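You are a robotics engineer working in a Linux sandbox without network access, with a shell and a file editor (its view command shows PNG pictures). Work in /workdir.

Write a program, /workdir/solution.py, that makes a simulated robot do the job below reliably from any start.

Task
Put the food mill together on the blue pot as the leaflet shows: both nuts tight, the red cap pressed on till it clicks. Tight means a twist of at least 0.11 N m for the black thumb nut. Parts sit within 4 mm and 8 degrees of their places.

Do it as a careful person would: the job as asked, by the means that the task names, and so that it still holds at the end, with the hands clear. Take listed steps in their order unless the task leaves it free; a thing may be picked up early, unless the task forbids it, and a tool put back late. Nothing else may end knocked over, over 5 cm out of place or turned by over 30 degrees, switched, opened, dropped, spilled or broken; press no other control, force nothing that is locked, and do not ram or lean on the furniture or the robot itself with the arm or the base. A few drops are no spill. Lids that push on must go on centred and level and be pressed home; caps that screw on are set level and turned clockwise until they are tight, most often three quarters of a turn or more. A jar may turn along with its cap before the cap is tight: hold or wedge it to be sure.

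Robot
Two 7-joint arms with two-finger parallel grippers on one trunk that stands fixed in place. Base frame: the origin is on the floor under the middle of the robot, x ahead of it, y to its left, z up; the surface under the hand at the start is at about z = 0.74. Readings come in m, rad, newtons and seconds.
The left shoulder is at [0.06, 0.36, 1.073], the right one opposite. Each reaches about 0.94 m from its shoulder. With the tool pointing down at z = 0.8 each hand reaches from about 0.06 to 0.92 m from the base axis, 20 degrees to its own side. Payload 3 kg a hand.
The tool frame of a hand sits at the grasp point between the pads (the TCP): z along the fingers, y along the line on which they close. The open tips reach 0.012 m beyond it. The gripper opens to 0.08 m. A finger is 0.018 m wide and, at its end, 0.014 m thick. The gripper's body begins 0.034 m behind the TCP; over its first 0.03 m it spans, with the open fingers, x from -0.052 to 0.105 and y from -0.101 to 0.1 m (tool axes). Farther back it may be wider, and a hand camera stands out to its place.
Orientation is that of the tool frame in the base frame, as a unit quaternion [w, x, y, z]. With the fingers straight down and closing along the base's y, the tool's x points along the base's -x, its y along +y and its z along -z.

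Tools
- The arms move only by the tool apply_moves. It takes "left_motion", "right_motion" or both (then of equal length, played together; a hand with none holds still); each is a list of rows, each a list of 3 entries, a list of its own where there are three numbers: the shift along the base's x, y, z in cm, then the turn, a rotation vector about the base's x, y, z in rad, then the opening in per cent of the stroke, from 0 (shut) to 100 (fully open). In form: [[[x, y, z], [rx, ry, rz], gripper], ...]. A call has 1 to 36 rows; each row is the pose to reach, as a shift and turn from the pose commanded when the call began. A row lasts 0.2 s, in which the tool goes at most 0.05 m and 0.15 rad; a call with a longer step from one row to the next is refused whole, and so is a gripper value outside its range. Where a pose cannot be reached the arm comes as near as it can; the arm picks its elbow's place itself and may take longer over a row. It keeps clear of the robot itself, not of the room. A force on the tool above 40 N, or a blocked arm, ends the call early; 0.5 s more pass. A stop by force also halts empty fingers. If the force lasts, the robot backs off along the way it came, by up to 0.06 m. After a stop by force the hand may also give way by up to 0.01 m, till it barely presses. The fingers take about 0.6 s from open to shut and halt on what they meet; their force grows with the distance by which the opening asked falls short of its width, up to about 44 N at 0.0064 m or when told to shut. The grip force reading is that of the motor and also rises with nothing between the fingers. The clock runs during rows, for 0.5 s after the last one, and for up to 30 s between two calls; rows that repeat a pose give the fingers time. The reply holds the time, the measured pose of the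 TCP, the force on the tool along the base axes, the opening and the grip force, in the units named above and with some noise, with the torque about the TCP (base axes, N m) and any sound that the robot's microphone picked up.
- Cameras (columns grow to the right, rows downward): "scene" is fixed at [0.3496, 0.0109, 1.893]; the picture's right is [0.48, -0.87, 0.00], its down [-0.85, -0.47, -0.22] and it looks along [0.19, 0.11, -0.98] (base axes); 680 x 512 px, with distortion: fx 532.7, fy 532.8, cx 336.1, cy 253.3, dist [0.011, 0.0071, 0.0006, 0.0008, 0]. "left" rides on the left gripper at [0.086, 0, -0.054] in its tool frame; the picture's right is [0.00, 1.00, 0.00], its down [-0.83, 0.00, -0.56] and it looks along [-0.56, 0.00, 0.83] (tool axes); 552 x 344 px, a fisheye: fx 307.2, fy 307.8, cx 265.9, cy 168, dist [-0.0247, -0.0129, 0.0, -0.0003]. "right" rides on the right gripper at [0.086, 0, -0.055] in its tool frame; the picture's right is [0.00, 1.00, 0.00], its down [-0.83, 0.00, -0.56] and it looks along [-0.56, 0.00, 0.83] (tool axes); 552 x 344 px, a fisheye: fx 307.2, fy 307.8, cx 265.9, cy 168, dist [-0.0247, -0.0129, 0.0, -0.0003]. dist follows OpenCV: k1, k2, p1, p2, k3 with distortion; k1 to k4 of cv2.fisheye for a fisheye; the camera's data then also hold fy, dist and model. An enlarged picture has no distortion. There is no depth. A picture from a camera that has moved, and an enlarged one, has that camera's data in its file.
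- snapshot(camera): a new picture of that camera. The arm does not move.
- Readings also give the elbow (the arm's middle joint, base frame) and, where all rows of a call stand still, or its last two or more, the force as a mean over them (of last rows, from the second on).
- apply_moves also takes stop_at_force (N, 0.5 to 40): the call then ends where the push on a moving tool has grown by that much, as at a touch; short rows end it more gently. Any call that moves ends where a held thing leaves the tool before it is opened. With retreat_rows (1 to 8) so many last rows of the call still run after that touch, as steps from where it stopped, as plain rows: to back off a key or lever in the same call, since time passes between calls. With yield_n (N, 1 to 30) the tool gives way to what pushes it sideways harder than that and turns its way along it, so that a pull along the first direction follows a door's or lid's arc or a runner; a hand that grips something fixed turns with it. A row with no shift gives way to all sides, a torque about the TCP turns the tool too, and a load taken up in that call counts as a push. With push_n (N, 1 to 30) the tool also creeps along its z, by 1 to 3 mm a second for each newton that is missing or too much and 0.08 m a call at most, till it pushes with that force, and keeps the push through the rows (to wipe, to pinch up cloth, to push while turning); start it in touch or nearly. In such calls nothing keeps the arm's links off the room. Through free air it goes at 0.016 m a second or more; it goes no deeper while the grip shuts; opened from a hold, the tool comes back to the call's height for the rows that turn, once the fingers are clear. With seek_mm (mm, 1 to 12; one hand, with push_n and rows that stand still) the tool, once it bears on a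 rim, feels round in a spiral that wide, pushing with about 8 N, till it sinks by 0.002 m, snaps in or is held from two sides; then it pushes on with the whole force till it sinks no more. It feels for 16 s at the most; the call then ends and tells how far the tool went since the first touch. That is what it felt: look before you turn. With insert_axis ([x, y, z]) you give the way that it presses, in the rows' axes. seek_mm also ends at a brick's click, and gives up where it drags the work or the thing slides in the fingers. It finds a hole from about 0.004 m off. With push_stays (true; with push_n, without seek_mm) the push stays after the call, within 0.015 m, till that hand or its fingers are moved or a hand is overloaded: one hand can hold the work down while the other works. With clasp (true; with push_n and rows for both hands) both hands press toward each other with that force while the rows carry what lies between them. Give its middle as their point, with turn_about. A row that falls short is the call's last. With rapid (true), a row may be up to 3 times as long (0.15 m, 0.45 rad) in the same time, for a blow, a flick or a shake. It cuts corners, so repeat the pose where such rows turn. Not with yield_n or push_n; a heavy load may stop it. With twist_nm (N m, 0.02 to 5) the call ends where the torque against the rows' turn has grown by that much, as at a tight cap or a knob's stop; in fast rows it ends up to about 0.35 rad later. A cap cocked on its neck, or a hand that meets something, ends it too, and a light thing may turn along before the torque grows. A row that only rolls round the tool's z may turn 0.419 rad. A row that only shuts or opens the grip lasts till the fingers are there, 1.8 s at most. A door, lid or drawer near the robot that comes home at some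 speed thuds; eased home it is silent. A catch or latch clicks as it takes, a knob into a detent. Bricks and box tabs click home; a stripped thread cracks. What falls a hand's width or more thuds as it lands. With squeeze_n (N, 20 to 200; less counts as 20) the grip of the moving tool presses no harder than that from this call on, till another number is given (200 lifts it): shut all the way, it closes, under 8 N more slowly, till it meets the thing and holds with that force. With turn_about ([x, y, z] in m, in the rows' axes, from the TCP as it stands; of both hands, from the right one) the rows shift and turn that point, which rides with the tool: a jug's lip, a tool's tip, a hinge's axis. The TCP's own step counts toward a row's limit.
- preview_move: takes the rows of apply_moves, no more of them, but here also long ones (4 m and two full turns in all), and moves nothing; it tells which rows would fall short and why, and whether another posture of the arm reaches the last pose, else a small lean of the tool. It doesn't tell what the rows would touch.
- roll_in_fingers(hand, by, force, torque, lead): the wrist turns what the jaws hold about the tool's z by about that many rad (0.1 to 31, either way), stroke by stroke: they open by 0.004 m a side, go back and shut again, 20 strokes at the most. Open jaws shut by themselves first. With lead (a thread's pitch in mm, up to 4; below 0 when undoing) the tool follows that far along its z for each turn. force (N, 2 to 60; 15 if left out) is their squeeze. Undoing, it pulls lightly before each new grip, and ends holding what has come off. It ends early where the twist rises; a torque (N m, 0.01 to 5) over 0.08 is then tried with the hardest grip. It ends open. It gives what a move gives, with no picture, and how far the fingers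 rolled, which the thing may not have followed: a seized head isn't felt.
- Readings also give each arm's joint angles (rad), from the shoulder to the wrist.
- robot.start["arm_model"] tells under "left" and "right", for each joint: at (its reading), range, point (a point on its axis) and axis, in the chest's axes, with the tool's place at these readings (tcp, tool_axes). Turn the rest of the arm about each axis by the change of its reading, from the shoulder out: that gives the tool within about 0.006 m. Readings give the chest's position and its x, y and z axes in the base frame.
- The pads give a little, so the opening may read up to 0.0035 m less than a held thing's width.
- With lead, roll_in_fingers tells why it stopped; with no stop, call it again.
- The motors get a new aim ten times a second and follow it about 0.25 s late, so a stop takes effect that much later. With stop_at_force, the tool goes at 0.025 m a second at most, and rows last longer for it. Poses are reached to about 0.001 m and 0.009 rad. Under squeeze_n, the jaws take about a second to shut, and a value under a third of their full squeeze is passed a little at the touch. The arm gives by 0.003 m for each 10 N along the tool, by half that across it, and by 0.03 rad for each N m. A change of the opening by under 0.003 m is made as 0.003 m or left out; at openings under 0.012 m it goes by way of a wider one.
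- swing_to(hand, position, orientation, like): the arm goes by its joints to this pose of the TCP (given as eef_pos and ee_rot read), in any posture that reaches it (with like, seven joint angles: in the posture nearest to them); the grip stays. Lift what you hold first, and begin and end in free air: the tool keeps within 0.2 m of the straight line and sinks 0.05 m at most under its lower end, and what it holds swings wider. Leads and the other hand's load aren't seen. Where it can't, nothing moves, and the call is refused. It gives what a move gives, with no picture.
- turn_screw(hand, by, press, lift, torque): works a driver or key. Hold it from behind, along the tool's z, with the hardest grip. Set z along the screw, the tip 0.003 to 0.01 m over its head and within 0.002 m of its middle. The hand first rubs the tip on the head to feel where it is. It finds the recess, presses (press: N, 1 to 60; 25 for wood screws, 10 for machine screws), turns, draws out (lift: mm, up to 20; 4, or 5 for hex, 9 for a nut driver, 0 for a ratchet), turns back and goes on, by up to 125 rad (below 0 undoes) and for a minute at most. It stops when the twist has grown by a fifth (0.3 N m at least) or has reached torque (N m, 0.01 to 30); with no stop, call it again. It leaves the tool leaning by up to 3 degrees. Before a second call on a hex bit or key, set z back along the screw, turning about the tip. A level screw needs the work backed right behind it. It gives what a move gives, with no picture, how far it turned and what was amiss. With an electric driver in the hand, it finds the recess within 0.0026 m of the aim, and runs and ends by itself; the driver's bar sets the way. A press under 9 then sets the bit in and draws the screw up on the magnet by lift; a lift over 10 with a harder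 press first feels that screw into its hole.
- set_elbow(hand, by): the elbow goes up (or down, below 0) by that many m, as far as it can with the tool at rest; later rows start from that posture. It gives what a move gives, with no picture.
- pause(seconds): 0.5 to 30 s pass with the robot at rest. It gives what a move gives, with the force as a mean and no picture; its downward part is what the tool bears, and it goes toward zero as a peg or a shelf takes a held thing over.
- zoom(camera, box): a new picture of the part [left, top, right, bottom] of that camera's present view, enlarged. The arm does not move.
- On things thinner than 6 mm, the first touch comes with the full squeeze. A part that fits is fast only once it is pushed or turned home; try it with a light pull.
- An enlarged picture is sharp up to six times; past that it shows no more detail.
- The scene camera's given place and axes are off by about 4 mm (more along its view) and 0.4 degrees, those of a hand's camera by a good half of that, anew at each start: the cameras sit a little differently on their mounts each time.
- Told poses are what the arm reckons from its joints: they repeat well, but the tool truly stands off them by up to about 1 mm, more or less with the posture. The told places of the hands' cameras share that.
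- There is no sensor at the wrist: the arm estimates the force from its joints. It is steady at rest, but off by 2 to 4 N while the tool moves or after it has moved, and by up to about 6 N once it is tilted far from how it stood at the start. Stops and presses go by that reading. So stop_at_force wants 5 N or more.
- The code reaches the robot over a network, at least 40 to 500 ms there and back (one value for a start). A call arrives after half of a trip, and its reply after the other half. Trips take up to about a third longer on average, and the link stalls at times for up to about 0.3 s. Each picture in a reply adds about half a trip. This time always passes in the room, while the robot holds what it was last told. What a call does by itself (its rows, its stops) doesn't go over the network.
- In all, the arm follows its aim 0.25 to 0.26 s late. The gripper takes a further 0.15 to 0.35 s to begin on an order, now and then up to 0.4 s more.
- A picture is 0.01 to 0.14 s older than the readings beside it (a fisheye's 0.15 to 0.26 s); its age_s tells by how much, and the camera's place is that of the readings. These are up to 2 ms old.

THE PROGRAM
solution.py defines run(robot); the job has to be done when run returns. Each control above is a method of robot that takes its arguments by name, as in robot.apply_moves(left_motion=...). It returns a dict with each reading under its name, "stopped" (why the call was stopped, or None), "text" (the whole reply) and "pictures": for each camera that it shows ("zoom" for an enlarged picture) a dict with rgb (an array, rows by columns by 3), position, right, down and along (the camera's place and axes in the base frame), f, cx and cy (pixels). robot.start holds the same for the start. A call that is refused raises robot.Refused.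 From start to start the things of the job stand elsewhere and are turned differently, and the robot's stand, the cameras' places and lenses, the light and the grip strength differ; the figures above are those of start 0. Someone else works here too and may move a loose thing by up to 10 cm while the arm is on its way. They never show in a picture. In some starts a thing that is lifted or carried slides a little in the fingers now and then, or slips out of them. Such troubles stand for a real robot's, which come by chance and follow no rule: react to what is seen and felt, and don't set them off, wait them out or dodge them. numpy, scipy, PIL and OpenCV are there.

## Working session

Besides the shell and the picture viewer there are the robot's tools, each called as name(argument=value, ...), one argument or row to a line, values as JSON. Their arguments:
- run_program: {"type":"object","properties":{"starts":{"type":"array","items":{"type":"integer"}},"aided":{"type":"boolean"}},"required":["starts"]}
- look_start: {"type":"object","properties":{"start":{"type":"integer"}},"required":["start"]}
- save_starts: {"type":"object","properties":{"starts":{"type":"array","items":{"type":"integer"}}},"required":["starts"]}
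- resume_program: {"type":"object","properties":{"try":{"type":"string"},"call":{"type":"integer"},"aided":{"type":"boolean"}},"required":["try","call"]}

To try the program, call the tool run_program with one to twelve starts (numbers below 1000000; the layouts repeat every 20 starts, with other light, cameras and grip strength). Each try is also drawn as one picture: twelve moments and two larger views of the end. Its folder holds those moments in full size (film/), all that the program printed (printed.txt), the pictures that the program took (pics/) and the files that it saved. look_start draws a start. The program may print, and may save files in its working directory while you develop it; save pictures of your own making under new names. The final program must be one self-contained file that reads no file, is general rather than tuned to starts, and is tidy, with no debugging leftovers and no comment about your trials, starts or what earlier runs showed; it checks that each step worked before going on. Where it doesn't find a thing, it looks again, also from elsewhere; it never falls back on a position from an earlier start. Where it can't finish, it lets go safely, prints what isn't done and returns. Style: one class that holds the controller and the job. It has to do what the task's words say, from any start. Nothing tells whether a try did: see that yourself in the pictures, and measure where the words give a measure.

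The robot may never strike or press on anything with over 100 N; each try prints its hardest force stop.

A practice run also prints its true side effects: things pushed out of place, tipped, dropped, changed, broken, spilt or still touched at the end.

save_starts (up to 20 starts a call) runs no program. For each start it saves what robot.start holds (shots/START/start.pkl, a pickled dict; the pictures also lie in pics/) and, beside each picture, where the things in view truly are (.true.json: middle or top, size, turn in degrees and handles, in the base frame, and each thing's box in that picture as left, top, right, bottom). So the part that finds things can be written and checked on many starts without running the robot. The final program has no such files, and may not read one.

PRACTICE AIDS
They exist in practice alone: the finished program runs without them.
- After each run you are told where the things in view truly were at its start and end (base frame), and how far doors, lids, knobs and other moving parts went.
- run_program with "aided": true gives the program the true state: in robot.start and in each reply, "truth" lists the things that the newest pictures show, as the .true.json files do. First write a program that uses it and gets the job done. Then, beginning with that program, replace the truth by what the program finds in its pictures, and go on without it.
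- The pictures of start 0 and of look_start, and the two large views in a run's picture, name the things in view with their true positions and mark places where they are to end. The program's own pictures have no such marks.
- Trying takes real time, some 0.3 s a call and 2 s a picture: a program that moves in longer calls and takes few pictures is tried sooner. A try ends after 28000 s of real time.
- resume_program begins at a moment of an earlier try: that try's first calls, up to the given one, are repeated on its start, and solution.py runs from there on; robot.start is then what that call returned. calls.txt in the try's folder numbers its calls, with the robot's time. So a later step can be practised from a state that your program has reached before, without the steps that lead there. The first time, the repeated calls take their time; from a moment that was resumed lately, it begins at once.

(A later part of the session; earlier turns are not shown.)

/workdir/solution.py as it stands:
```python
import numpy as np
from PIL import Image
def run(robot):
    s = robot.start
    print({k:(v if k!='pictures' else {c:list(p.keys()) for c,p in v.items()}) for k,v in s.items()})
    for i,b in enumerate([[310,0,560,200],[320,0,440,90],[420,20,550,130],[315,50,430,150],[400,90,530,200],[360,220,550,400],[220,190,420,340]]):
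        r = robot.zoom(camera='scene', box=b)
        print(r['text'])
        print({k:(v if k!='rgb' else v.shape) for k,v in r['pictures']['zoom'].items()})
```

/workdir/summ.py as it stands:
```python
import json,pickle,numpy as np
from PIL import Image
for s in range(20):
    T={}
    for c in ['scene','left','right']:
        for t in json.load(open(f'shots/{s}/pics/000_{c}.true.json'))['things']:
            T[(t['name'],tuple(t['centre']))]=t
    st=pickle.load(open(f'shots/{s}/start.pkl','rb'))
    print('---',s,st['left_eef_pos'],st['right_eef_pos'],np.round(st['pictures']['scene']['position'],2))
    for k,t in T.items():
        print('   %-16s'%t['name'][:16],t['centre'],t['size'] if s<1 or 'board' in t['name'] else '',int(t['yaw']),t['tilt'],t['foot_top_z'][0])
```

```bash
cd /workdir; python3 summ.py | tail -n +121 | grep -v -e 'hopper board' -e leafle | awk '{$1=$1};1' | sed 's/, /,/g'
```

```text
--- 9 [0.4819,0.2121,1.0575] [0.5495,-0.1433,1.0308] [0.14 0.43 2.14]
blue enamel pot [0.663,0.233,0.78] -69 0 0.74
mill hopper [0.642,0.589,0.788] -9 0 0.748
sieve disc [0.696,-0.198,0.755] 99 7 0.739
mill paddle [0.77,0.072,0.789] -1 22 0.725
spacer sleeve [0.564,-0.135,0.762] -108 0 0.748
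cross bar [0.586,0.4,0.749] -171 14 0.74
mill crank [0.606,-0.025,0.771] 69 0 0.748
black thumb nut [0.5,-0.04,0.756] 41 0 0.748
black thumb nut [0.526,0.171,0.748] -66 0 0.74
red spindle cap [0.488,-0.102,0.757] -36 0 0.748
paddle board [0.641,-0.041,0.752] [0.27,0.3,0.024] -96 0 0.74
--- 10 [0.5137,0.1771,1.0096] [0.5696,-0.2725,1.0733] [0.09 1.1 1.62]
blue enamel pot [0.602,0.101,0.78] -39 0 0.74
mill hopper [0.585,0.418,0.788] -94 0 0.748
sieve disc [0.6,-0.284,0.757] 92 0 0.748
mill paddle [0.582,-0.062,0.79] -93 12 0.735
spacer sleeve [0.459,0.082,0.754] 77 0 0.74
cross bar [0.419,0.393,0.752] 84 0 0.748
mill crank [0.505,-0.214,0.771] -90 0 0.748
black thumb nut [0.434,0.019,0.748] 160 0 0.74
black thumb nut [0.406,0.11,0.748] 87 0 0.74
red spindle cap [0.463,-0.293,0.757] 148 0 0.748
paddle board [0.53,-0.175,0.752] [0.27,0.3,0.024] -90 0 0.74
--- 11 [0.5677,0.3062,1.0739] [0.6547,-0.1524,1.0797] [-0. 0.97 1.73]
blue enamel pot [0.749,0.263,0.78] -141 0 0.74
mill hopper [0.699,0.545,0.788] -89 0 0.748
sieve disc [0.79,-0.262,0.754] -26 6 0.738
mill paddle [0.811,0.051,0.787] -60 19 0.73
spacer sleeve [0.702,0.119,0.754] -56 0 0.74
cross bar [0.557,0.517,0.752] 82 0 0.748
mill crank [0.704,-0.098,0.771] 93 0 0.748
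black thumb nut [0.587,0.06,0.752] 179 90 0.737
black thumb nut [0.534,0.142,0.748] 46 0 0.74
red spindle cap [0.616,-0.21,0.757] -157 0 0.748
paddle board [0.714,-0.098,0.752] [0.27,0.3,0.024] -93 0 0.74
--- 12 [0.5921,0.3739,1.0919] [0.6227,-0.1392,1.0408] [ 0.17 -0.17 2.19]
blue enamel pot [0.575,0.252,0.78] 17 0 0.74
mill hopper [0.632,0.482,0.788] -3 0 0.748
sieve disc [0.459,-0.105,0.757] 155 0 0.748
mill paddle [0.685,0.094,0.784] 86 23 0.722
spacer sleeve [0.776,-0.183,0.754] -178 0 0.74
cross bar [0.487,0.644,0.752] -103 0 0.748
mill crank [0.565,-0.028,0.771] -115 0 0.748
black thumb nut [0.433,0.148,0.748] -50 0 0.74
black thumb nut [0.733,0.157,0.748] -16 0 0.74
red spindle cap [0.446,-0.292,0.749] 155 0 0.74
paddle board [0.58,-0.075,0.752] [0.27,0.3,0.024] -90 0 0.74
--- 13 [0.6066,0.3417,1.0692] [0.521,-0.2124,1.0604] [0.35 0.17 1.91]
blue enamel pot [0.66,0.224,0.78] -166 0 0.74
mill hopper [0.589,0.491,0.788] -89 0 0.748
sieve disc [0.726,-0.215,0.757] 157 0 0.748
mill paddle [0.451,-0.082,0.791] 94 0 0.748
spacer sleeve [0.532,0.06,0.754] 119 0 0.74
cross bar [0.44,0.563,0.752] -95 0 0.748
mill crank [0.558,-0.124,0.771] -123 0 0.748
black thumb nut [0.463,0.109,0.748] 41 0 0.74
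black thumb nut [0.491,0.194,0.748] -155 0 0.74
red spindle cap [0.507,-0.299,0.749] 47 0 0.74
paddle board [0.58,-0.125,0.752] [0.27,0.3,0.024] -90 0 0.74
--- 14 [0.5284,0.324,1.0937] [0.503,-0.1665,1.0861] [0.31 0.26 1.85]
blue enamel pot [0.584,0.187,0.78] 166 0 0.74
mill hopper [0.575,0.472,0.788] 33 0 0.748
sieve disc [0.673,-0.085,0.757] -120 0 0.748
mill paddle [0.354,-0.172,0.787] 30 19 0.73
spacer sleeve [0.811,-0.04,0.754] -35 0 0.74
cross bar [0.381,0.493,0.751] -76 11 0.74
mill crank [0.484,-0.091,0.771] -70 0 0.748
black thumb nut [0.452,0.3,0.748] 119 0 0.74
black thumb nut [0.358,0.132,0.748] 24 0 0.74
red spindle cap [0.456,-0.191,0.757] 93 0 0.748
paddle board [0.53,-0.075,0.752] [0.27,0.3,0.024] -90 0 0.74
--- 15 [0.5548,0.155,1.0649] [0.5009,-0.3424,1.0201] [0.34 0.17 1.85]
blue enamel pot [0.669,0.116,0.78] 168 0 0.74
mill hopper [0.681,0.409,0.788] -90 0 0.748
sieve disc [0.787,-0.238,0.756] -146 9 0.737
mill paddle [0.509,0.005,0.783] -175 0 0.74
spacer sleeve [0.603,-0.392,0.754] 91 0 0.74
cross bar [0.483,0.308,0.751] -99 15 0.74
mill crank [0.594,-0.272,0.771] -26 0 0.748
black thumb nut [0.54,-0.201,0.756] -159 0 0.748
black thumb nut [0.743,-0.053,0.748] -92 0 0.74
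red spindle cap [0.68,-0.154,0.757] -44 0 0.748
paddle board [0.63,-0.225,0.752] [0.27,0.3,0.024] -90 0 0.74
--- 16 [0.5572,0.1764,1.0112] [0.5779,-0.3226,1.0667] [0.18 0.75 1.65]
blue enamel pot [0.56,0.238,0.78] -101 0 0.74
mill hopper [0.588,0.538,0.788] -89 0 0.748
sieve disc [0.686,-0.223,0.757] 177 0 0.748
mill paddle [0.518,-0.264,0.785] 102 26 0.722
spacer sleeve [0.484,0.02,0.762] 1 0 0.748
cross bar [0.438,0.264,0.744] 92 0 0.74
mill crank [0.508,-0.107,0.771] -24 0 0.748
black thumb nut [0.677,0.089,0.748] 147 0 0.74
black thumb nut [0.416,-0.272,0.748] 89 0 0.74
red spindle cap [0.471,-0.157,0.757] 89 0 0.748
paddle board [0.541,-0.095,0.752] [0.27,0.3,0.024] -91 0 0.74
--- 17 [0.5967,0.1247,1.0186] [0.4949,-0.3335,1.0974] [0.16 0.68 1.59]
blue enamel pot [0.663,0.105,0.78] -107 0 0.74
mill hopper [0.666,0.42,0.788] -82 0 0.748
sieve disc [0.759,-0.317,0.756] 102 9 0.739
mill paddle [0.665,-0.103,0.791] 25 0 0.748
spacer sleeve [0.532,-0.284,0.762] 100 0 0.748
cross bar [0.502,0.438,0.752] -90 0 0.748
mill crank [0.586,-0.218,0.771] -76 0 0.748
black thumb nut [0.516,0.17,0.748] 16 0 0.74
black thumb nut [0.519,0.114,0.748] 134 0 0.74
red spindle cap [0.602,-0.301,0.757] -179 0 0.748
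paddle board [0.63,-0.175,0.752] [0.27,0.3,0.024] -90 0 0.74
--- 18 [0.659,0.1459,1.1058] [0.5913,-0.3527,1.0045] [ 0.45 -0.11 1.86]
blue enamel pot [0.69,0.081,0.78] -16 0 0.74
mill hopper [0.675,0.365,0.788] -90 0 0.748
sieve disc [0.743,-0.308,0.757] -173 0 0.748
mill paddle [0.766,-0.176,0.791] -114 0 0.748
spacer sleeve [0.459,-0.295,0.754] -111 0 0.74
cross bar [0.505,0.284,0.752] -116 0 0.748
mill crank [0.579,-0.28,0.771] 89 0 0.748
black thumb nut [0.555,-0.049,0.748] 149 0 0.74
black thumb nut [0.508,0.028,0.748] -13 0 0.74
red spindle cap [0.59,-0.418,0.749] 19 0 0.74
paddle board [0.63,-0.225,0.752] [0.27,0.3,0.024] -90 0 0.74
--- 19 [0.5285,0.1803,1.0473] [0.6038,-0.3271,1.0073] [ 0.29 -0.02 1.89]
blue enamel pot [0.649,0.101,0.78] -129 0 0.74
mill hopper [0.625,0.467,0.788] -89 0 0.748
sieve disc [0.66,-0.24,0.757] -90 0 0.748
mill paddle [0.761,-0.077,0.784] 0 25 0.722
spacer sleeve [0.506,0.051,0.754] 170 0 0.74
cross bar [0.474,0.198,0.744] 111 0 0.74
mill crank [0.555,-0.214,0.771] -90 0 0.748
black thumb nut [0.448,0.038,0.748] 169 0 0.74
black thumb nut [0.399,-0.322,0.748] 33 0 0.74
red spindle cap [0.74,-0.363,0.749] -146 0 0.74
paddle board [0.58,-0.175,0.752] [0.27,0.3,0.024] -90 0 0.74
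```

View /workdir/pics/m0.png

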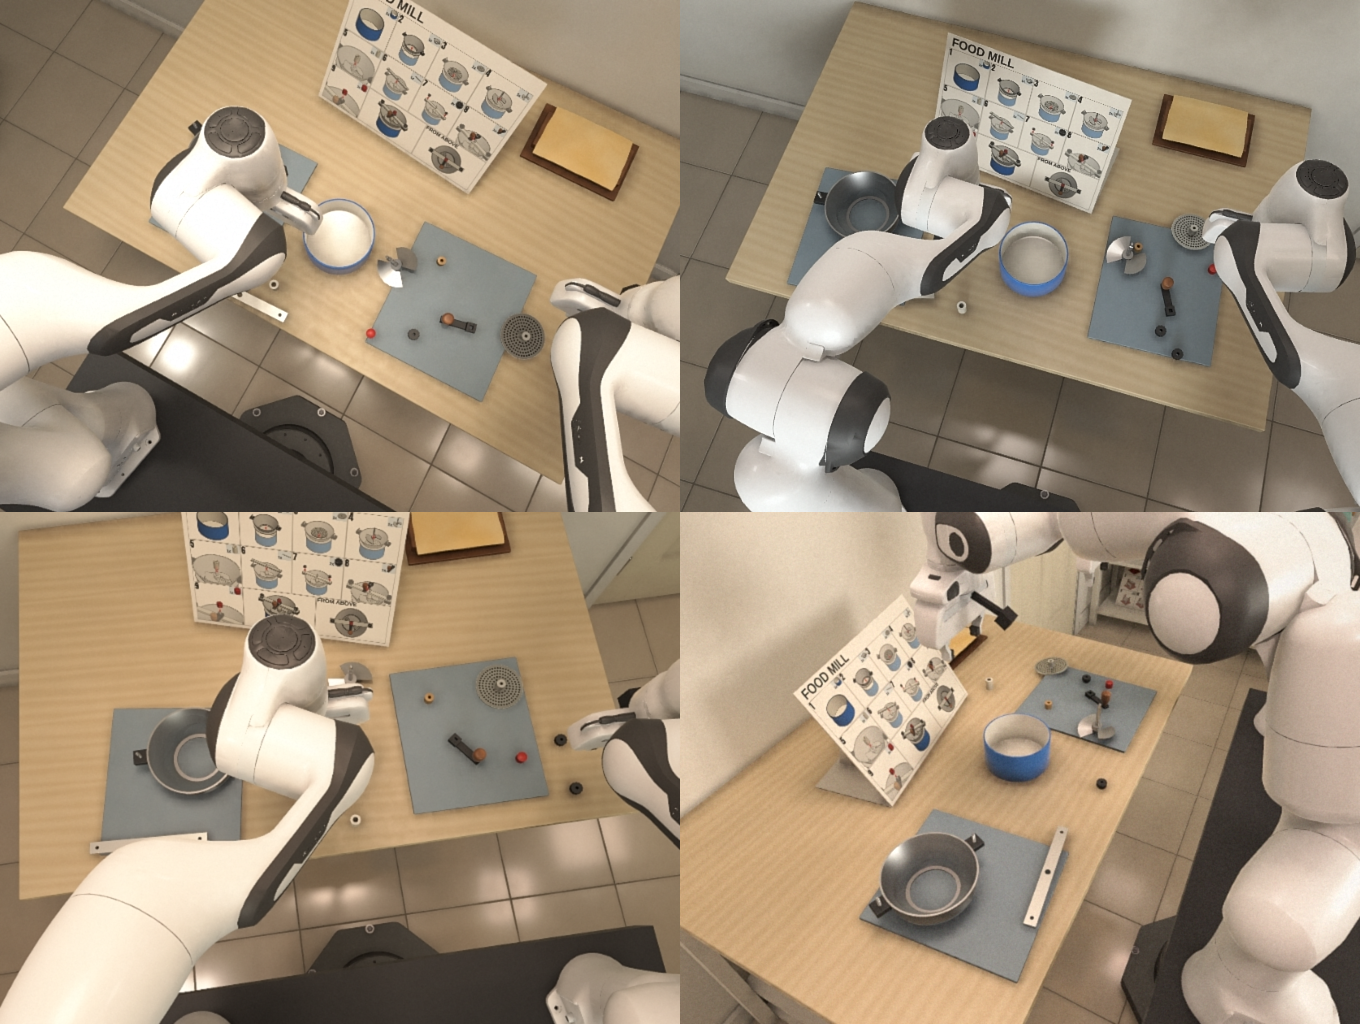

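View /workdir/pics/m4.png

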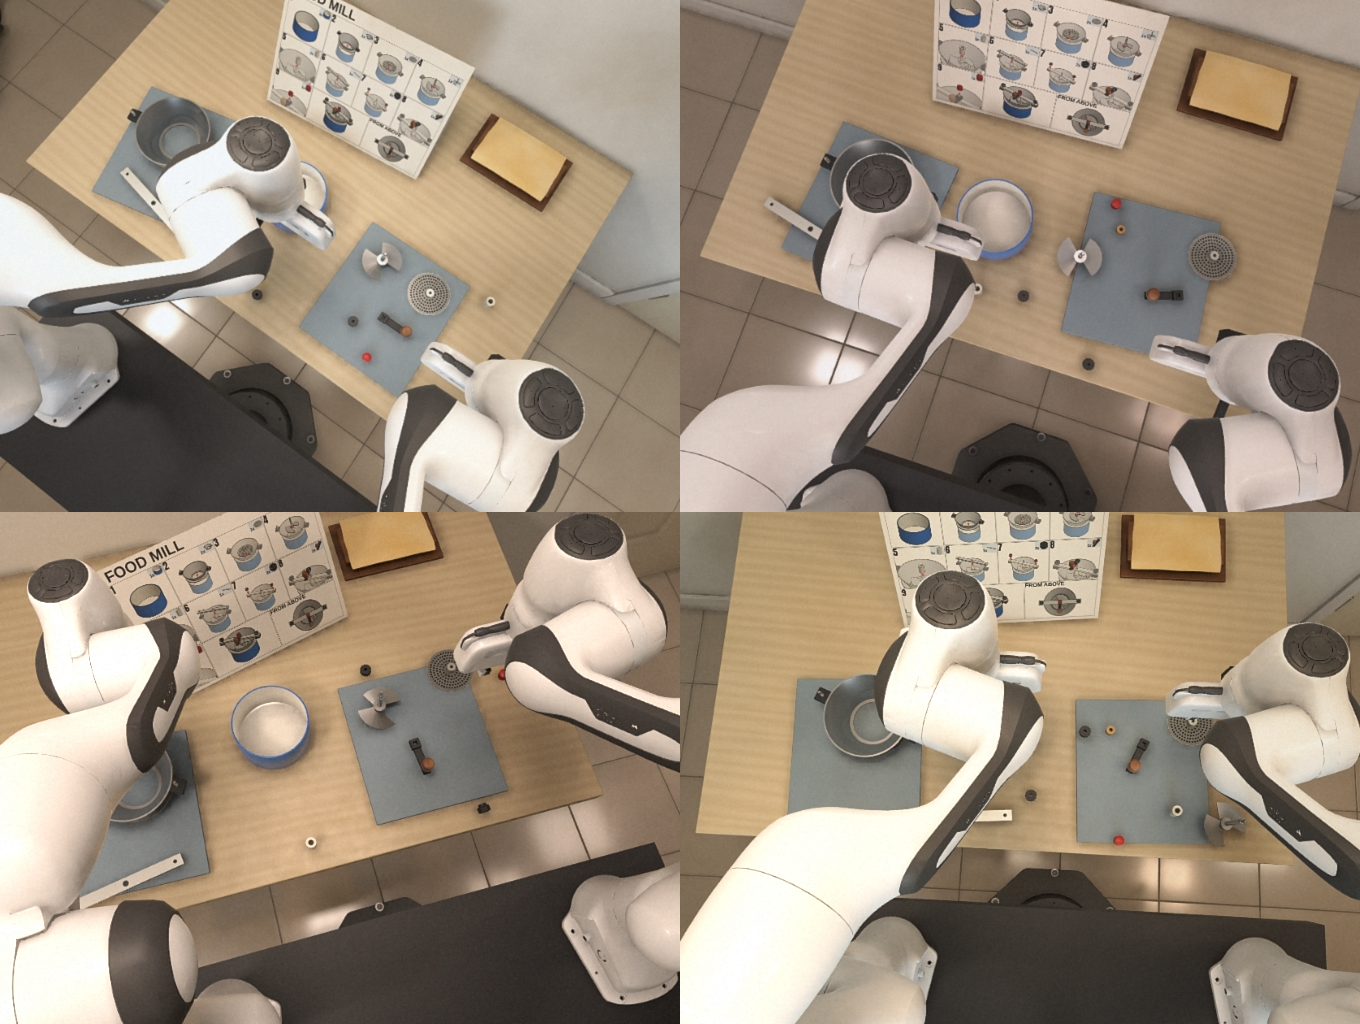

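```bash
cd /workdir; mkdir -p dev; cat > dev/base.py <<'EOF'
import numpy as np, time, pickle, os
import cv2
from scipy.spatial.transform import Rotation as Rot
np.set_printoptions(precision=4, suppress=True, linewidth=160)
DOWN = np.diag([-1.0, 1.0, -1.0])
CAM_P = np.array([0.086, 0, -0.0545])
CAM_A = np.array([-0.5615, 0, 0.8275])
def rz(a): return Rot.from_rotvec([0,0,a]).as_matrix()
def ry(a): return Rot.from_rotvec([0,a,0]).as_matrix()
def rx(a): return Rot.from_rotvec([a,0,0]).as_matrix()
def q2R(q): return Rot.from_quat([q[1],q[2],q[3],q[0]]).as_matrix()
def R2q(R):
    q=Rot.from_matrix(R).as_quat(); return [float(q[3]),float(q[0]),float(q[1]),float(q[2])]
def rv(R): return Rot.from_matrix(R).as_rotvec()
class Dev:
    def __init__(s, robot):
        s.r=robot; s.last=robot.start; s.grip={'left':100,'right':100}
        s.truth={}; s.note(robot.start); s.n=0
        for h in s.grip:
            s.grip[h]=100 if s.last[h+'_finger_force']<5 and s.last[h+'_gripper_width']>0.075 else (0 if s.last[h+'_finger_force']>5 else s.last[h+'_gripper_width']/0.0008)
    def note(s,r):
        if 'left_eef_pos' in r: s.last=r
        seen={}
        for t in r.get('truth',[]) or []:
            seen.setdefault(t['name'],[]).append(t)
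        for k,v in seen.items():
            if k=='black thumb nut' and len(v)<2 and k in s.truth and len(s.truth[k])==2: continue
            s.truth[k]=v
        return r
    def T(s,name,i=0):
        for k,v in s.truth.items():
            if name in k and (('board' in k)==('board' in name)) and 'leaf' not in k: return v[i]
    def pos(s,h): return np.array(s.last[h+'_eef_pos'])
    def R(s,h): return q2R(s.last[h+'_ee_rot'])
    def F(s,h): return np.array(s.last[h+'_ft_force'])
    def show(s,h,tag=''):
        l=s.last
        print(tag,'t',l['t'],s.pos(h),'rot',np.degrees(rv(s.R(h)@DOWN.T)).round(2),'F',l[h+'_ft_force'],'M',l[h+'_ft_torque'],'w',l[h+'_gripper_width'],l[h+'_finger_force'],'stop',l['stopped'],[x for x in l['text'].split('\n') if not x.startswith(('left_','right_','chest','t:'))])
    def go(s,h,p,R=None,grip=None,step=0.04,rstep=0.13,hold=0,**kw):
        if grip is not None: s.grip[h]=grip
        for it in range(4):
            p0,R0=s.pos(h),s.R(h)
            if R is None: R=R0
            d=np.array(p)-p0; w=rv(R@R0.T)
            n=max(1,int(np.ceil(max(np.linalg.norm(d)/step,np.linalg.norm(w)/rstep))))
            m=min(n,36-hold)
            rows=[[list(map(float,d*100*k/n)),list(map(float,w*k/n)),s.grip[h]] for k in range(1,m+1)]
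            rows+= [rows[-1]]*hold
            r=s.note(s.r.apply_moves(**{h+'_motion':rows},**kw))
            if m==n or r['stopped']: break
        return r
    def rel(s,h,d,w=(0,0,0),n=1,grip=None,hold=0,**kw):
        if grip is not None: s.grip[h]=grip
        d=np.array(d,float);w=np.array(w,float)
        rows=[[list(map(float,d*100*k/n)),list(map(float,w*k/n)),s.grip[h]] for k in range(1,n+1)]
        rows+=[rows[-1]]*hold
        return s.note(s.r.apply_moves(**{h+'_motion':rows},**kw))
    def swing(s,h,p,R,**kw):
        return s.note(s.r.swing_to(hand=h,position=list(map(float,p)),orientation=R2q(R),**kw))
    def campose(s,target,dist,yaw,pitch):
        "pitch: angle of view from straight down"
        R=rz(yaw)@ry(-(pitch-np.arctan2(0.5615,0.8275)))@DOWN
        a=R@CAM_A
        return np.array(target)-a*dist-R@CAM_P,R
    def zoom_at(s,h,pic,P,rad):
        uv=project(pic,np.array([P]))[0]
        d=np.linalg.norm(np.array(P)-pic['position'])
        k=rad/d*pic['f']
        H,W=pic['rgb'].shape[:2]
        box=[uv[0]-k*W/H,uv[1]-k,uv[0]+k*W/H,uv[1]+k]
        box=[int(np.clip(b,0,m)) for b,m in zip(box,[W,H,W,H])]
        return s.r.zoom(camera=h,box=box)['pictures']['zoom']
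def camR(pic): return np.array([pic['right'],pic['down'],pic['along']],float)
def project(pic,P):
    c=(np.asarray(P,float)-np.array(pic['position']))@camR(pic).T
    x,y=c[...,0]/c[...,2],c[...,1]/c[...,2]
    m=pic.get('model')
    if m=='fisheye':
        r=np.hypot(c[...,0],c[...,1])+1e-12; th=np.arctan2(r,c[...,2]); k=pic['dist']
        td=th*(1+k[0]*th**2+k[1]*th**4+k[2]*th**6+k[3]*th**8)
        x,y=c[...,0]/r*td,c[...,1]/r*td
    elif m=='radial':
        k1,k2,p1,p2,k3=pic['dist']; r2=x*x+y*y; g=1+k1*r2+k2*r2*r2+k3*r2**3
        x,y=x*g+2*p1*x*y+p2*(r2+2*x*x),y*g+p1*(r2+2*y*y)+2*p2*x*y
    return np.stack([pic['f']*x+pic['cx'],pic.get('fy',pic['f'])*y+pic['cy']],-1)
EOF
cat > dev/e1.py <<'EOF'
def run(robot):
    d=Dev(robot)
    t0=time.time()
    r=d.go('left',[0.45,0.45,1.1],DOWN); d.show('left'); print(r['text'],list(r['pictures']),time.time()-t0)
    p,R=d.campose([0.86,0.1,0.88],0.36,0,np.radians(55))
    r=d.go('right',p,R); d.show('right'); print(list(r['pictures']),time.time()-t0)
    print([t for t in r['truth'] if 'leaf' in t['name']])
    for j in range(3):
        for i in range(3):
            z=robot.zoom(camera='right',box=[70+i*130,20+j*100,70+i*130+160,120+j*100])
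    print(z['text'],{k:v for k,v in z['pictures']['zoom'].items() if k!='rgb'},time.time()-t0)
    r=robot.pause(seconds=0.5); print(r.keys(), r['pictures'].keys(),time.time()-t0)
    r=robot.snapshot(camera='right'); print(r.keys(), r['pictures'].keys(),time.time()-t0)
    r=robot.preview_move(right_motion=[[[0,0,-5],[0,0,0],100],[[80,0,-5],[0,0,0],100]]); print(r)
    print(dir(robot))
EOF
cat dev/base.py dev/e1.py > solution.py
```

```text
(no output)
```

run_program(
  starts=[0],
  aided=true,
)

```text
start 0: the program ran to its end; ended at 12 s after 14 calls; force stops 0; side effects: none; picture: runs/003_start0/film.png
truly, at the start (base frame, m): blue enamel pot middle [0.603, 0.143, 0.78], turned 178.0 degrees; mill hopper middle [0.636, 0.442, 0.788], turned 72.0 degrees; sieve disc middle [0.608, -0.299, 0.754], turned -3.0 degrees; mill paddle middle [0.61, 0.016, 0.786], turned -84.0 degrees; spacer sleeve middle [0.449, 0.217, 0.754], turned 34.0 degrees; cross bar middle [0.396, 0.274, 0.744], turned -88.0 degrees; mill crank middle [0.564, -0.165, 0.771], turned 103.0 degrees; black thumb nut middle [0.601, -0.408, 0.748], turned -14.0 degrees; black thumb nut middle [0.499, -0.093, 0.756], turned 73.0 degrees; red spindle cap middle [0.458, -0.013, 0.757], turned -59.0 degrees; hopper board middle [0.591, 0.406, 0.744], turned -89.0 degrees; paddle board middle [0.59, -0.142, 0.752], turned -89.0 degrees
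truly, at the end (base frame, m): blue enamel pot middle [0.603, 0.143, 0.78], turned 178.0 degrees; mill hopper middle [0.636, 0.442, 0.788], turned 72.0 degrees; sieve disc middle [0.608, -0.299, 0.754], turned -3.0 degrees; mill paddle middle [0.61, 0.016, 0.786], turned -84.0 degrees; spacer sleeve middle [0.449, 0.217, 0.754], turned 34.0 degrees; cross bar middle [0.396, 0.274, 0.744], turned -88.0 degrees; mill crank middle [0.564, -0.165, 0.771], turned 103.0 degrees; black thumb nut middle [0.601, -0.408, 0.748], turned -14.0 degrees; black thumb nut middle [0.499, -0.093, 0.756], turned 73.0 degrees; red spindle cap middle [0.458, -0.013, 0.757], turned -59.0 degrees; food mill leaflet middle [0.961, 0.135, 0.873], turned -97.0 degrees; hopper board middle [0.591, 0.406, 0.744], turned -89.0 degrees; paddle board middle [0.59, -0.142, 0.752], turned -89.0 degrees
t hand would fall short': 'row 2 (row 2: the arm is stretched; short by 0.683 m and 0.0 rad; no clear posture reaches the last pose from here)', 'truth': [{'name': 'blue enamel pot', 'centre': [0.603, 0.143, 0.78], 'size': [0.15, 0.15, 0.08], 'yaw': 178.0, 'tilt': 0, 'foot_top_z': [0.74, 0.82]}, {'name': 'mill hopper', 'centre': [0.636, 0.442, 0.788], 'size': [0.224, 0.174, 0.081], 'yaw': 72.0, 'tilt': 0, 'foot_top_z': [0.748, 0.829]}, {'name': 'sieve disc', 'centre': [0.608, -0.299, 0.754], 'size': [0.097, 0.097, 0.018], 'yaw': -3.0, 'tilt': 7, 'foot_top_z': [0.74, 0.769]}, {'name': 'mill paddle', 'centre': [0.61, 0.016, 0.786], 'size': [0.091, 0.091, 0.086], 'yaw': -84.0, 'tilt': 25, 'foot_top_z': [0.724, 0.847]}, {'name': 'spacer sleeve', 'centre': [0.449, 0.217, 0.754], 'size': [0.02, 0.02, 0.028], 'yaw': 34.0, 'tilt': 0, 'foot_top_z': [0.74, 0.768]}, {'name': 'cross bar', 'centre': [0.396, 0.274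, 0.744], 'size': [0.224, 0.022, 0.008], 'yaw': -88.0, 'tilt': 0, 'foot_top_z': [0.74, 0.748]}, {'name': 'mill crank', 'centre': [0.564, -0.165, 0.771], 'size': [0.078, 0.024, 0.046], 'yaw': 103.0, 'tilt': 0, 'foot_top_z': [0.748, 0.794]}, {'name': 'black thumb nut', 'centre': [0.601, -0.408, 0.748], 'size': [0.024, 0.024, 0.016], 'yaw': -14.0, 'tilt': 0, 'foot_top_z': [0.74, 0.756]}, {'name': 'black thumb nut', 'centre': [0.499, -0.093, 0.756], 'size': [0.024, 0.024, 0.016], 'yaw': 73.0, 'tilt': 0, 'foot_top_z': [0.748, 0.764]}, {'name': 'red spindle cap', 'centre': [0.458, -0.013, 0.757], 'size': [0.02, 0.02, 0.018], 'yaw': -59.0, 'tilt': 0, 'foot_top_z': [0.748, 0.766]}, {'name': 'food mill leaflet', 'centre': [0.961, 0.135, 0.873], 'size': [0.42, 0.193, 0.265], 'yaw': -97.0, 'tilt': 0, 'foot_top_z': [0.74, 1.005]}, {'name': 'hopper board', 'centre': [0.591, 0.406, 0.744], 'size': [0.27, 0.3, 0.008], 'yaw': -89.0, 'tilt': 0, 'foot_top_z': [0.74, 0.748]}, {'name': 'paddle board', 'centre': [0.59, -0.142, 0.752], 'size': [0.27, 0.3, 0.024], 'yaw': -89.0, 'tilt': 0, 'foot_top_z': [0.74, 0.764]}], 'pictures': {}}
['Refused', '__class__', '__delattr__', '__dict__', '__dir__', '__doc__', '__eq__', '__firstlineno__', '__format__', '__ge__', '__getattr__', '__getattribute__', '__getstate__', '__gt__', '__hash__', '__init__', '__init_subclass__', '__le__', '__lt__', '__module__', '__ne__', '__new__', '__reduce__', '__reduce_ex__', '__repr__', '__setattr__', '__sizeof__', '__static_attributes__', '__str__', '__subclasshook__', '__weakref__', '_answer', '_n', 'start']
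```

```bash
cd /workdir; cut -c1-700 runs/003_start0/printed.txt; ls runs/003_start0/pics | grep png; cat runs/003_start0/calls.txt
cat > dev/mont.py <<'EOF'
import sys,glob
from PIL import Image, ImageDraw
def mont(files,out,cols=3,scale=1.0,rot=False):
    ims=[Image.open(f).convert('RGB') for f in files]
    if rot: ims=[i.rotate(180) for i in ims]
    w=int(max(i.width for i in ims)*scale);h=int(max(i.height for i in ims)*scale)
    rows=(len(ims)+cols-1)//cols
    M=Image.new('RGB',(w*cols,h*rows))
    for k,(i,f) in enumerate(zip(ims,files)):
        i=i.resize((int(i.width*scale),int(i.height*scale)),Image.LANCZOS)
        ImageDraw.Draw(i).text((2,2),f.split('/')[-1][:-4],fill=(255,255,0))
        M.paste(i,((k%cols)*w,(k//cols)*h))
    M.save(out)
if __name__=='__main__':
    import argparse
    a=argparse.ArgumentParser();a.add_argument('files',nargs='+');a.add_argument('-o',default='/workdir/pics/m.png');a.add_argument('-c',type=int,default=3);a.add_argument('-s',type=float,default=1);a.add_argument('-r',action='store_true')
    a=a.parse_args();mont(a.files,a.o,a.c,a.s,a.r)
EOF
python3 dev/mont.py -r $(ls runs/003_start0/pics/*zoom.png | tac)
```

```text
 t 1.9 [0.4492 0.4503 1.0998] rot [-0.23  0.   -0.11] F [1.5, -1.9, 0.4] M [0.02, 0.12, -0.09] w 0.08 0.1 stop None ["left joints allow a turn about the tool's z of: [4.363, -3.316]"]
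t: 1.9
left_eef_pos: [0.4492, 0.4503, 1.0998]
left_ee_rot: [0.0, 0.001, 1.0, -0.002]
left_ft_force: [1.5, -1.9, 0.4]
left_ft_torque: [0.02, 0.12, -0.09]
left_gripper_width: 0.08
left_finger_force: 0.1
left_joint angles: [-0.051, -0.483, -0.161, 2.477, -0.079, 1.145, -0.162]
left_elbow: [-0.0148, 0.3689, 1.3911]
right_eef_pos: [0.6023, -0.3088, 1.0859]
right_ee_rot: [0.0, -0.001, 1.0, 0.0]
right_ft_force: [-0.8, 1.3, -1.1]
right_ft_torque: [-0.2, 0.06, -0.07]
right_gripper_width: 0.08
right_finger_force: 0.0
right_joint angles: [0.075, -0.019, 0.019, 2.054, 0.0, 1.108, 0.093]
right_elbow: [0.136, -0.3529, 1.3911]
left joints allow a turn about the tool's z of: [4.363, -3.316]
chest position: [0.0002, -0.0001, 1.0731]
chest axes: [[1.0, 0.0001, -0.0001], [-0.0001, 1.0, 0.0001], [0.0001, -0.0001, 1.0]] [] 0.8260536193847656
 t 5.0 [0.6646 0.1    1.0662] rot [  0.   -20.62  -0.35] F [-1.5, -1.6, -1.8] M [0.13, -0.28, 0.06] w 0.08 0.0 stop None ["right joints allow a turn about the tool's z of: [1.222, -4.712]"]
[] 2.069148540496826
[{'name': 'food mill leaflet', 'centre': [0.961, 0.135, 0.873], 'size': [0.42, 0.193, 0.265], 'yaw': -97.0, 'tilt': 0, 'foot_top_z': [0.74, 1.005]}]
2.13 times; it has an f, cx and cy of its own {'position': array([0.5656, 0.1003, 1.087 ]), 'right': array([0.0009, 1.    , 0.0041]), 'down': array([ 0.5746, -0.0039,  0.8185]), 'along': array([ 0.8185,  0.0016, -0.5746]), 'f': 653.0, 'cx': -139.9, 'cy': -14.9, 'age_s': 0.231} 8.860699653625488
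dict_keys(['stopped', 'text', 't', 'left_eef_pos', 'left_ee_rot', 'left_ft_force', 'left_mean force', 'left_ft_torque', 'left_gripper_width', 'left_finger_force', 'left_joint angles', 'left_elbow', 'right_eef_pos', 'right_ee_rot', 'right_ft_force', 'right_mean force', 'right_ft_torque', 'right_gripper_width', 'right_finger_force', 'right_joint angles', 'right_elbow', 'chest position', 'chest axes', 'truth', 'pictures']) dict_keys([]) 9.417952060699463
dict_keys(['stopped', 'text', 'taken', 'truth', 'pictures']) dict_keys(['right']) 10.592381477355957
{'stopped': None, 'text': 'right hand would fall short: row 2 (row 2: the arm is stretched; short by 0.683 m and 0.0 rad; no clear posture reaches the last pose from here)', 'right hand would fall short': 'row 2 (row 2: the arm is stretched; short by 0.683 m and 0.0 rad; no clear posture reaches the last pose from here)', 'truth': [{'name': 'blue enamel pot', 'centre': [0.603, 0.143, 0.78], 'size': [0.15, 0.15, 0.08], 'yaw': 178.0, 'tilt': 0, 'foot_top_z': [0.74, 0.82]}, {'name': 'mill hopper', 'centre': [0.636, 0.442, 0.788], 'size': [0.224, 0.174, 0.081], 'yaw': 72.0, 'tilt': 0, 'foot_top_z': [0.748, 0.829]}, {'name': 'sieve disc', 'centre': [0.608, -0.299, 0.754], 'size': [0.097, 0.097, 0
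['Refused', '__class__', '__delattr__', '__dict__', '__dir__', '__doc__', '__eq__', '__firstlineno__', '__format__', '__ge__', '__getattr__', '__getattribute__', '__getstate__', '__gt__', '__hash__', '__init__', '__init_subclass__', '__le__', '__lt__', '__module__', '__ne__', '__new__', '__reduce__', '__reduce_ex__', '__repr__', '__setattr__', '__sizeof__', '__static_attributes__', '__str__', '__subclasshook__', '__weakref__', '_answer', '_n', 'start']
000_left.png
000_right.png
000_scene.png
003_zoom.png
005_zoom.png
006_zoom.png
007_zoom.png
008_zoom.png
009_zoom.png
010_zoom.png
011_zoom.png
012_zoom.png
015_right.png
1 1.9 s apply_moves
2 5.0 s apply_moves
3 5.3 s zoom
4 5.9 s zoom
5 6.4 s zoom
6 7.0 s zoom
7 7.5 s zoom
8 8.0 s zoom
9 8.6 s zoom
10 9.1 s zoom
11 9.6 s zoom
12 11.2 s pause
13 11.5 s snapshot
14 12.1 s preview_move
```

View /workdir/pics/m.png

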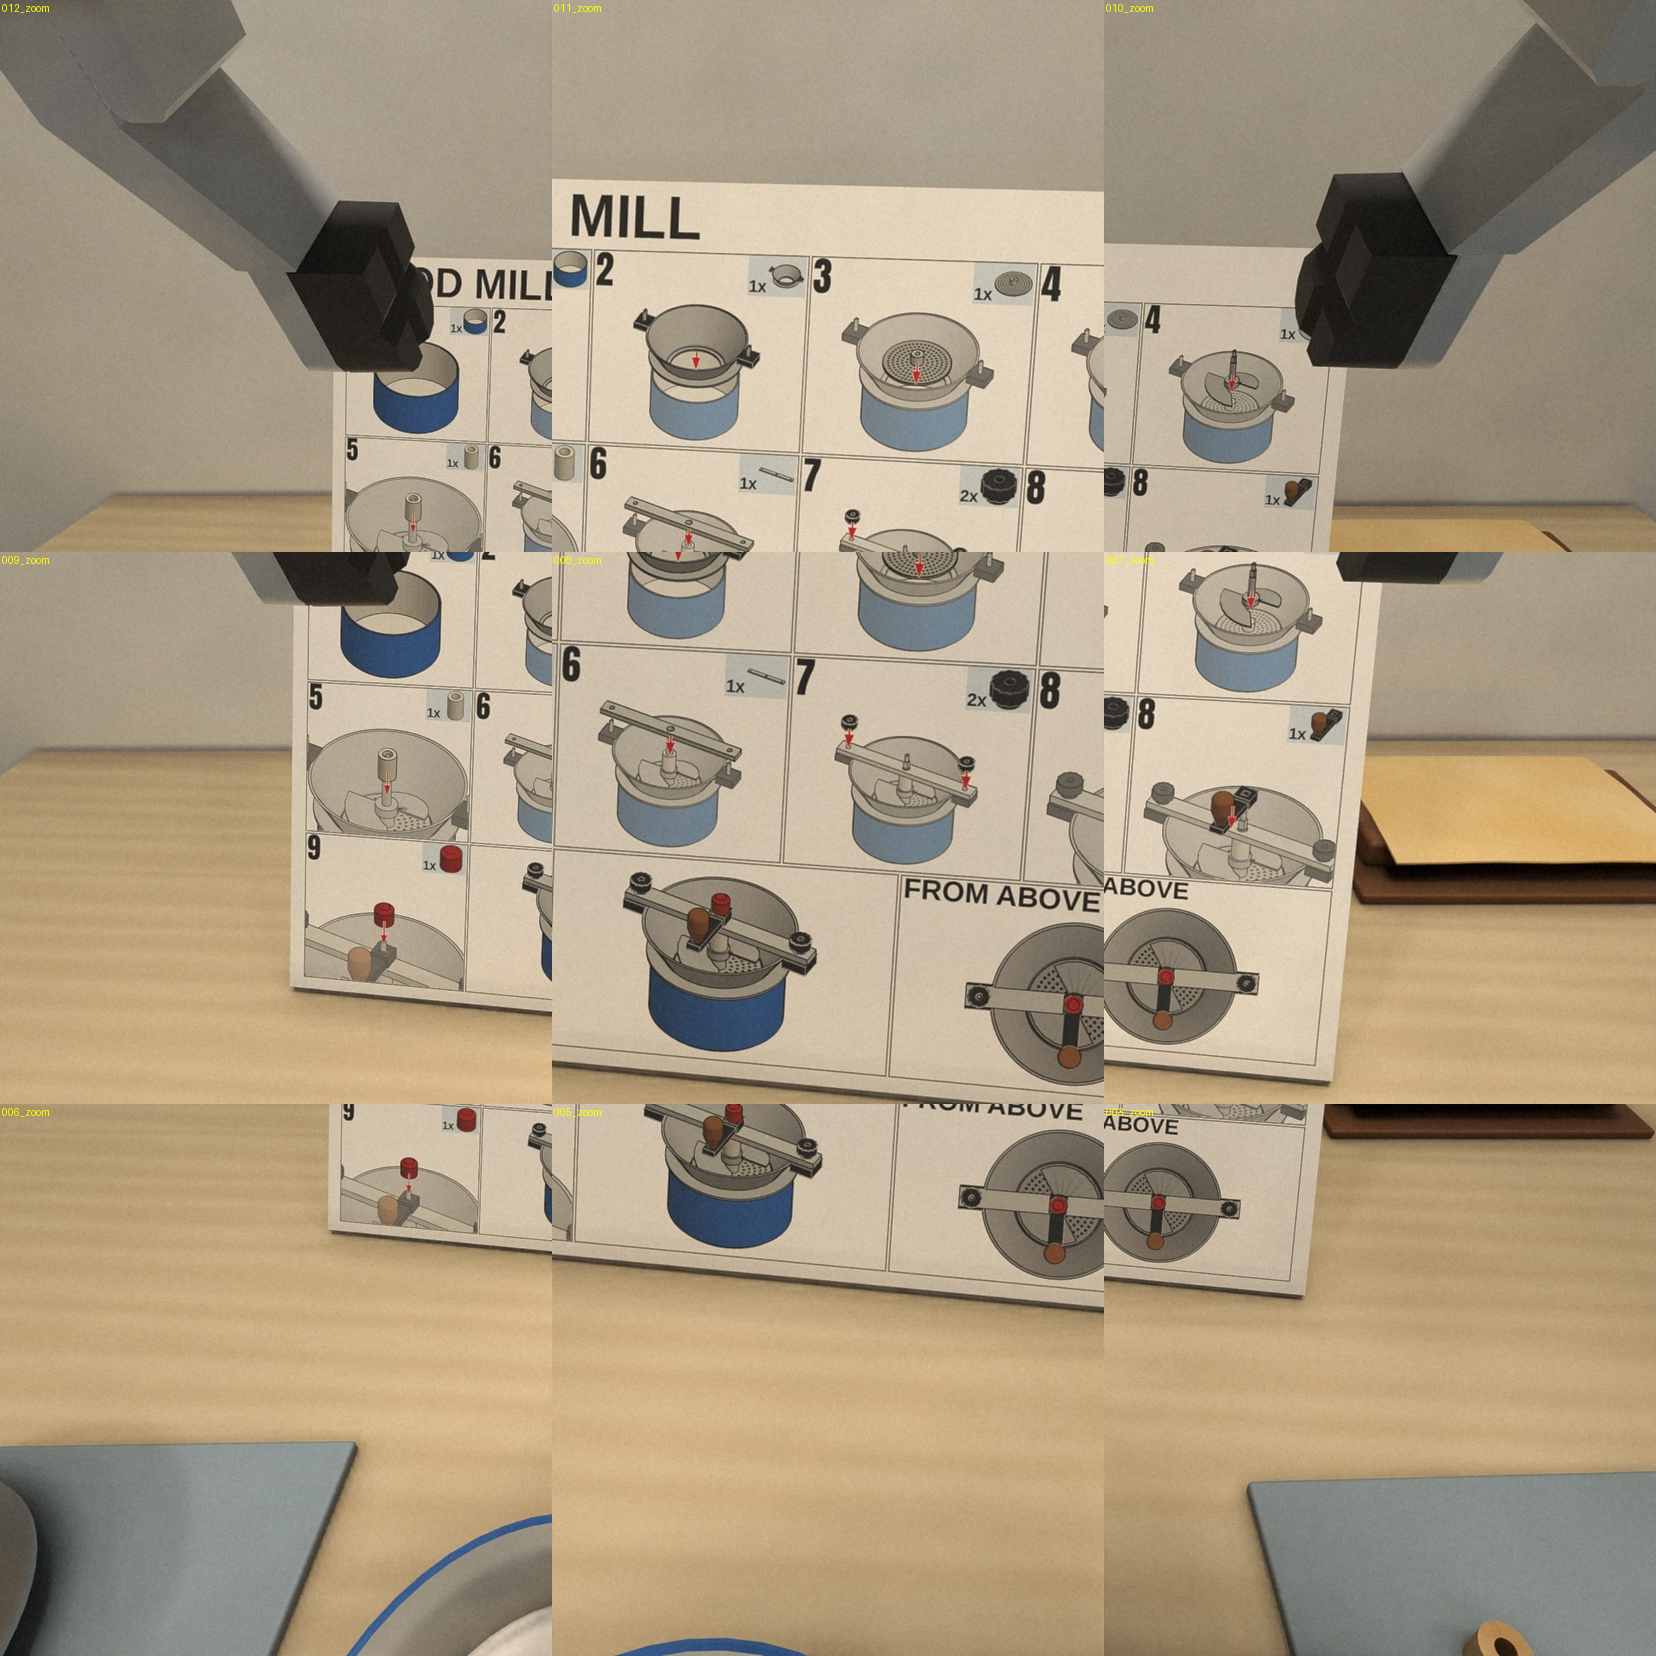

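```bash
cd /workdir; cat >> dev/base.py <<'EOF'
def savepic(pic,name):
    pickle.dump(pic,open(name+'.pkl','wb')); cv2.imwrite(name+'.png',pic['rgb'][...,::-1])
def look(d,h,P,dist,yaw,pitch,rad,name):
    p,R=d.campose(P,dist,np.radians(yaw),np.radians(pitch))
    d.go(h,p,R,hold=2)
    pic=d.r.snapshot(camera=h); d.note(pic); pic=pic['pictures'][h]
    z=zoom_sq(d,h,pic,P,rad); savepic(z,name); print(name,d.pos(h),z['f'])
    return z
def zoom_sq(d,h,pic,P,rad):
    uv=project(pic,np.array([P]))[0]
    k=rad/np.linalg.norm(np.array(P)-pic['position'])*pic['f']
    H,W=pic['rgb'].shape[:2]
    box=[uv[0]-k,uv[1]-k,uv[0]+k,uv[1]+k]
    box=[int(np.clip(b,0,m)) for b,m in zip(box,[W,H,W,H])]
    return d.r.zoom(camera=h,box=box)['pictures']['zoom']
EOF
cat > dev/e2.py <<'EOF'
def run(robot):
    d=Dev(robot)
    d.go('left',[0.45,0.55,1.1],DOWN)
    d.note(robot.snapshot(camera='scene'))
    for n in ['paddle','disc','crank','cap','nut','sleeve']:
        c=np.array(d.T(n)['centre'])
        rad={'paddle':0.06,'disc':0.06,'crank':0.05}.get(n,0.022)
        d.go('right',d.pos('right')*[1,1,0]+[0,0,0.95])
        look(d,'right',c,0.2,0,0,rad,n+'_top')
        look(d,'right',c,0.2,0,55,rad,n+'_s1')
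        if n in('paddle','crank'):
            look(d,'right',c,0.2,70,60,rad,n+'_s2')
            look(d,'right',c+[0,0,0.025],0.15,70,60,0.022,n+'_s3')
    d.go('right',[0.5,-0.3,1.1],DOWN)
    c=np.array(d.T('hopper')['centre'])
    look(d,'left',c,0.3,0,0,0.13,'hopper_top')
    look(d,'left',c,0.3,0,60,0.13,'hopper_s1')
    look(d,'left',c,0.3,-70,60,0.13,'hopper_s2')
    c=np.array(d.T('bar')['centre'])
    look(d,'left',c,0.3,0,0,0.13,'bar_top')
    look(d,'left',c,0.3,0,45,0.13,'bar_s1')
    c=np.array(d.T('pot')['centre'])
    look(d,'left',c,0.3,0,55,0.1,'pot_s1')
EOF
cat dev/base.py dev/e2.py > solution.py
```

```text
(no output)
```

run_program(
  starts=[13],
  aided=true,
)

```text
start 13: the program ran to its end; ended at 88 s after 75 calls; force stops 0; side effects: none; picture: runs/004_start13/film.png
truly, at the start (base frame, m): blue enamel pot middle [0.66, 0.224, 0.78], turned -166.0 degrees; mill hopper middle [0.589, 0.491, 0.788], turned -89.0 degrees; sieve disc middle [0.726, -0.215, 0.757], turned 157.0 degrees; mill paddle middle [0.451, -0.082, 0.791], turned 94.0 degrees; spacer sleeve middle [0.532, 0.06, 0.754], turned 119.0 degrees; cross bar middle [0.44, 0.563, 0.752], turned -95.0 degrees; mill crank middle [0.558, -0.124, 0.771], turned -123.0 degrees; black thumb nut middle [0.463, 0.109, 0.748], turned 41.0 degrees; black thumb nut middle [0.491, 0.194, 0.748], turned -155.0 degrees; red spindle cap middle [0.507, -0.299, 0.749], turned 47.0 degrees; paddle board middle [0.58, -0.125, 0.752], turned -90.0 degrees; hopper board middle [0.544, 0.49, 0.744], turned -89.0 degrees; food mill leaflet middle [0.948, 0.203, 0.873], turned -104.0 degrees
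truly, at the end (base frame, m): blue enamel pot middle [0.66, 0.224, 0.78], turned -166.0 degrees; mill hopper middle [0.589, 0.491, 0.788], turned -89.0 degrees; sieve disc middle [0.726, -0.215, 0.757], turned 157.0 degrees; mill paddle middle [0.451, -0.082, 0.791], turned 94.0 degrees; spacer sleeve middle [0.532, 0.06, 0.754], turned 119.0 degrees; cross bar middle [0.44, 0.563, 0.752], turned -95.0 degrees; mill crank middle [0.558, -0.124, 0.771], turned -123.0 degrees; black thumb nut middle [0.463, 0.109, 0.748], turned 41.0 degrees; black thumb nut middle [0.491, 0.194, 0.748], turned -155.0 degrees; red spindle cap middle [0.507, -0.299, 0.749], turned 47.0 degrees; hopper board middle [0.544, 0.49, 0.744], turned -89.0 degrees; paddle board middle [0.58, -0.125, 0.752], turned -90.0 degrees; food mill leaflet middle [0.948, 0.203, 0.873], turned -104.0 degrees
paddle_top [ 0.492  -0.0816  0.8984] 859.8
paddle_s1 [ 0.3867 -0.0826  0.8849] 855.7
paddle_s2 [ 0.4264 -0.1497  0.8796] 854.4
paddle_s3 [ 0.4412 -0.1082  0.8792] 1835.9
disc_top [ 0.7383 -0.2063  0.8704] 864.0
disc_s1 [ 0.6618 -0.2152  0.8521] 854.4
crank_top [ 0.5989 -0.1231  0.8773] 1047.9
crank_s1 [ 0.4944 -0.1246  0.8658] 1049.7
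crank_s2 [ 0.5332 -0.1918  0.8592] 1041.8
crank_s3 [ 0.548  -0.1506  0.8595] 1852.4
cap_top [ 0.5476 -0.2981  0.8553] 2059.2
cap_s1 [ 0.4422 -0.2989  0.8433] 2059.2
nut_top [0.5027 0.1091 0.8543] 2059.2
nut_s1 [0.3993 0.1087 0.8424] 2059.2
sleeve_top [0.5728 0.0598 0.861 ] 2059.2
sleeve_s1 [0.4681 0.0605 0.848 ] 2059.2
hopper_top [0.6287 0.4911 0.9948] 549.6
hopper_s1 [0.4296 0.4916 0.9267] 550.1
hopper_s2 [0.5354 0.6398 0.926 ] 547.7
bar_top [0.4804 0.5631 0.9586] 549.6
bar_s1 [0.322  0.563  0.9266] 550.1
pot_s1 [0.5139 0.2233 0.9321] 763.6
```

```bash
cd /workdir; ls runs/004_start13 | head -80 | tr '\n' ' '; cd runs/004_start13; python3 ../../dev/mont.py -r paddle_*.png disc_*.png -o /workdir/pics/m1.png; python3 ../../dev/mont.py -r -s 0.7 -c 4 crank_*.png cap_*.png nut_*.png sleeve_*.png -o /workdir/pics/m2.png;  python3 ../../dev/mont.py -r hopper_*.png bar_*.png pot*.png -o /workdir/pics/m3.png
```

```text
bar_s1.pkl bar_s1.png bar_top.pkl bar_top.png calls.txt cap_s1.pkl cap_s1.png cap_top.pkl cap_top.png crank_s1.pkl crank_s1.png crank_s2.pkl crank_s2.png crank_s3.pkl crank_s3.png crank_top.pkl crank_top.png disc_s1.pkl disc_s1.png disc_top.pkl disc_top.png film film.png hopper_s1.pkl hopper_s1.png hopper_s2.pkl hopper_s2.png hopper_top.pkl hopper_top.png nut_s1.pkl nut_s1.png nut_top.pkl nut_top.png paddle_s1.pkl paddle_s1.png paddle_s2.pkl paddle_s2.png paddle_s3.pkl paddle_s3.png paddle_top.pkl paddle_top.png pics pot_s1.pkl pot_s1.png printed.txt sleeve_s1.pkl sleeve_s1.png sleeve_top.pkl sleeve_top.png solution.py 
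```

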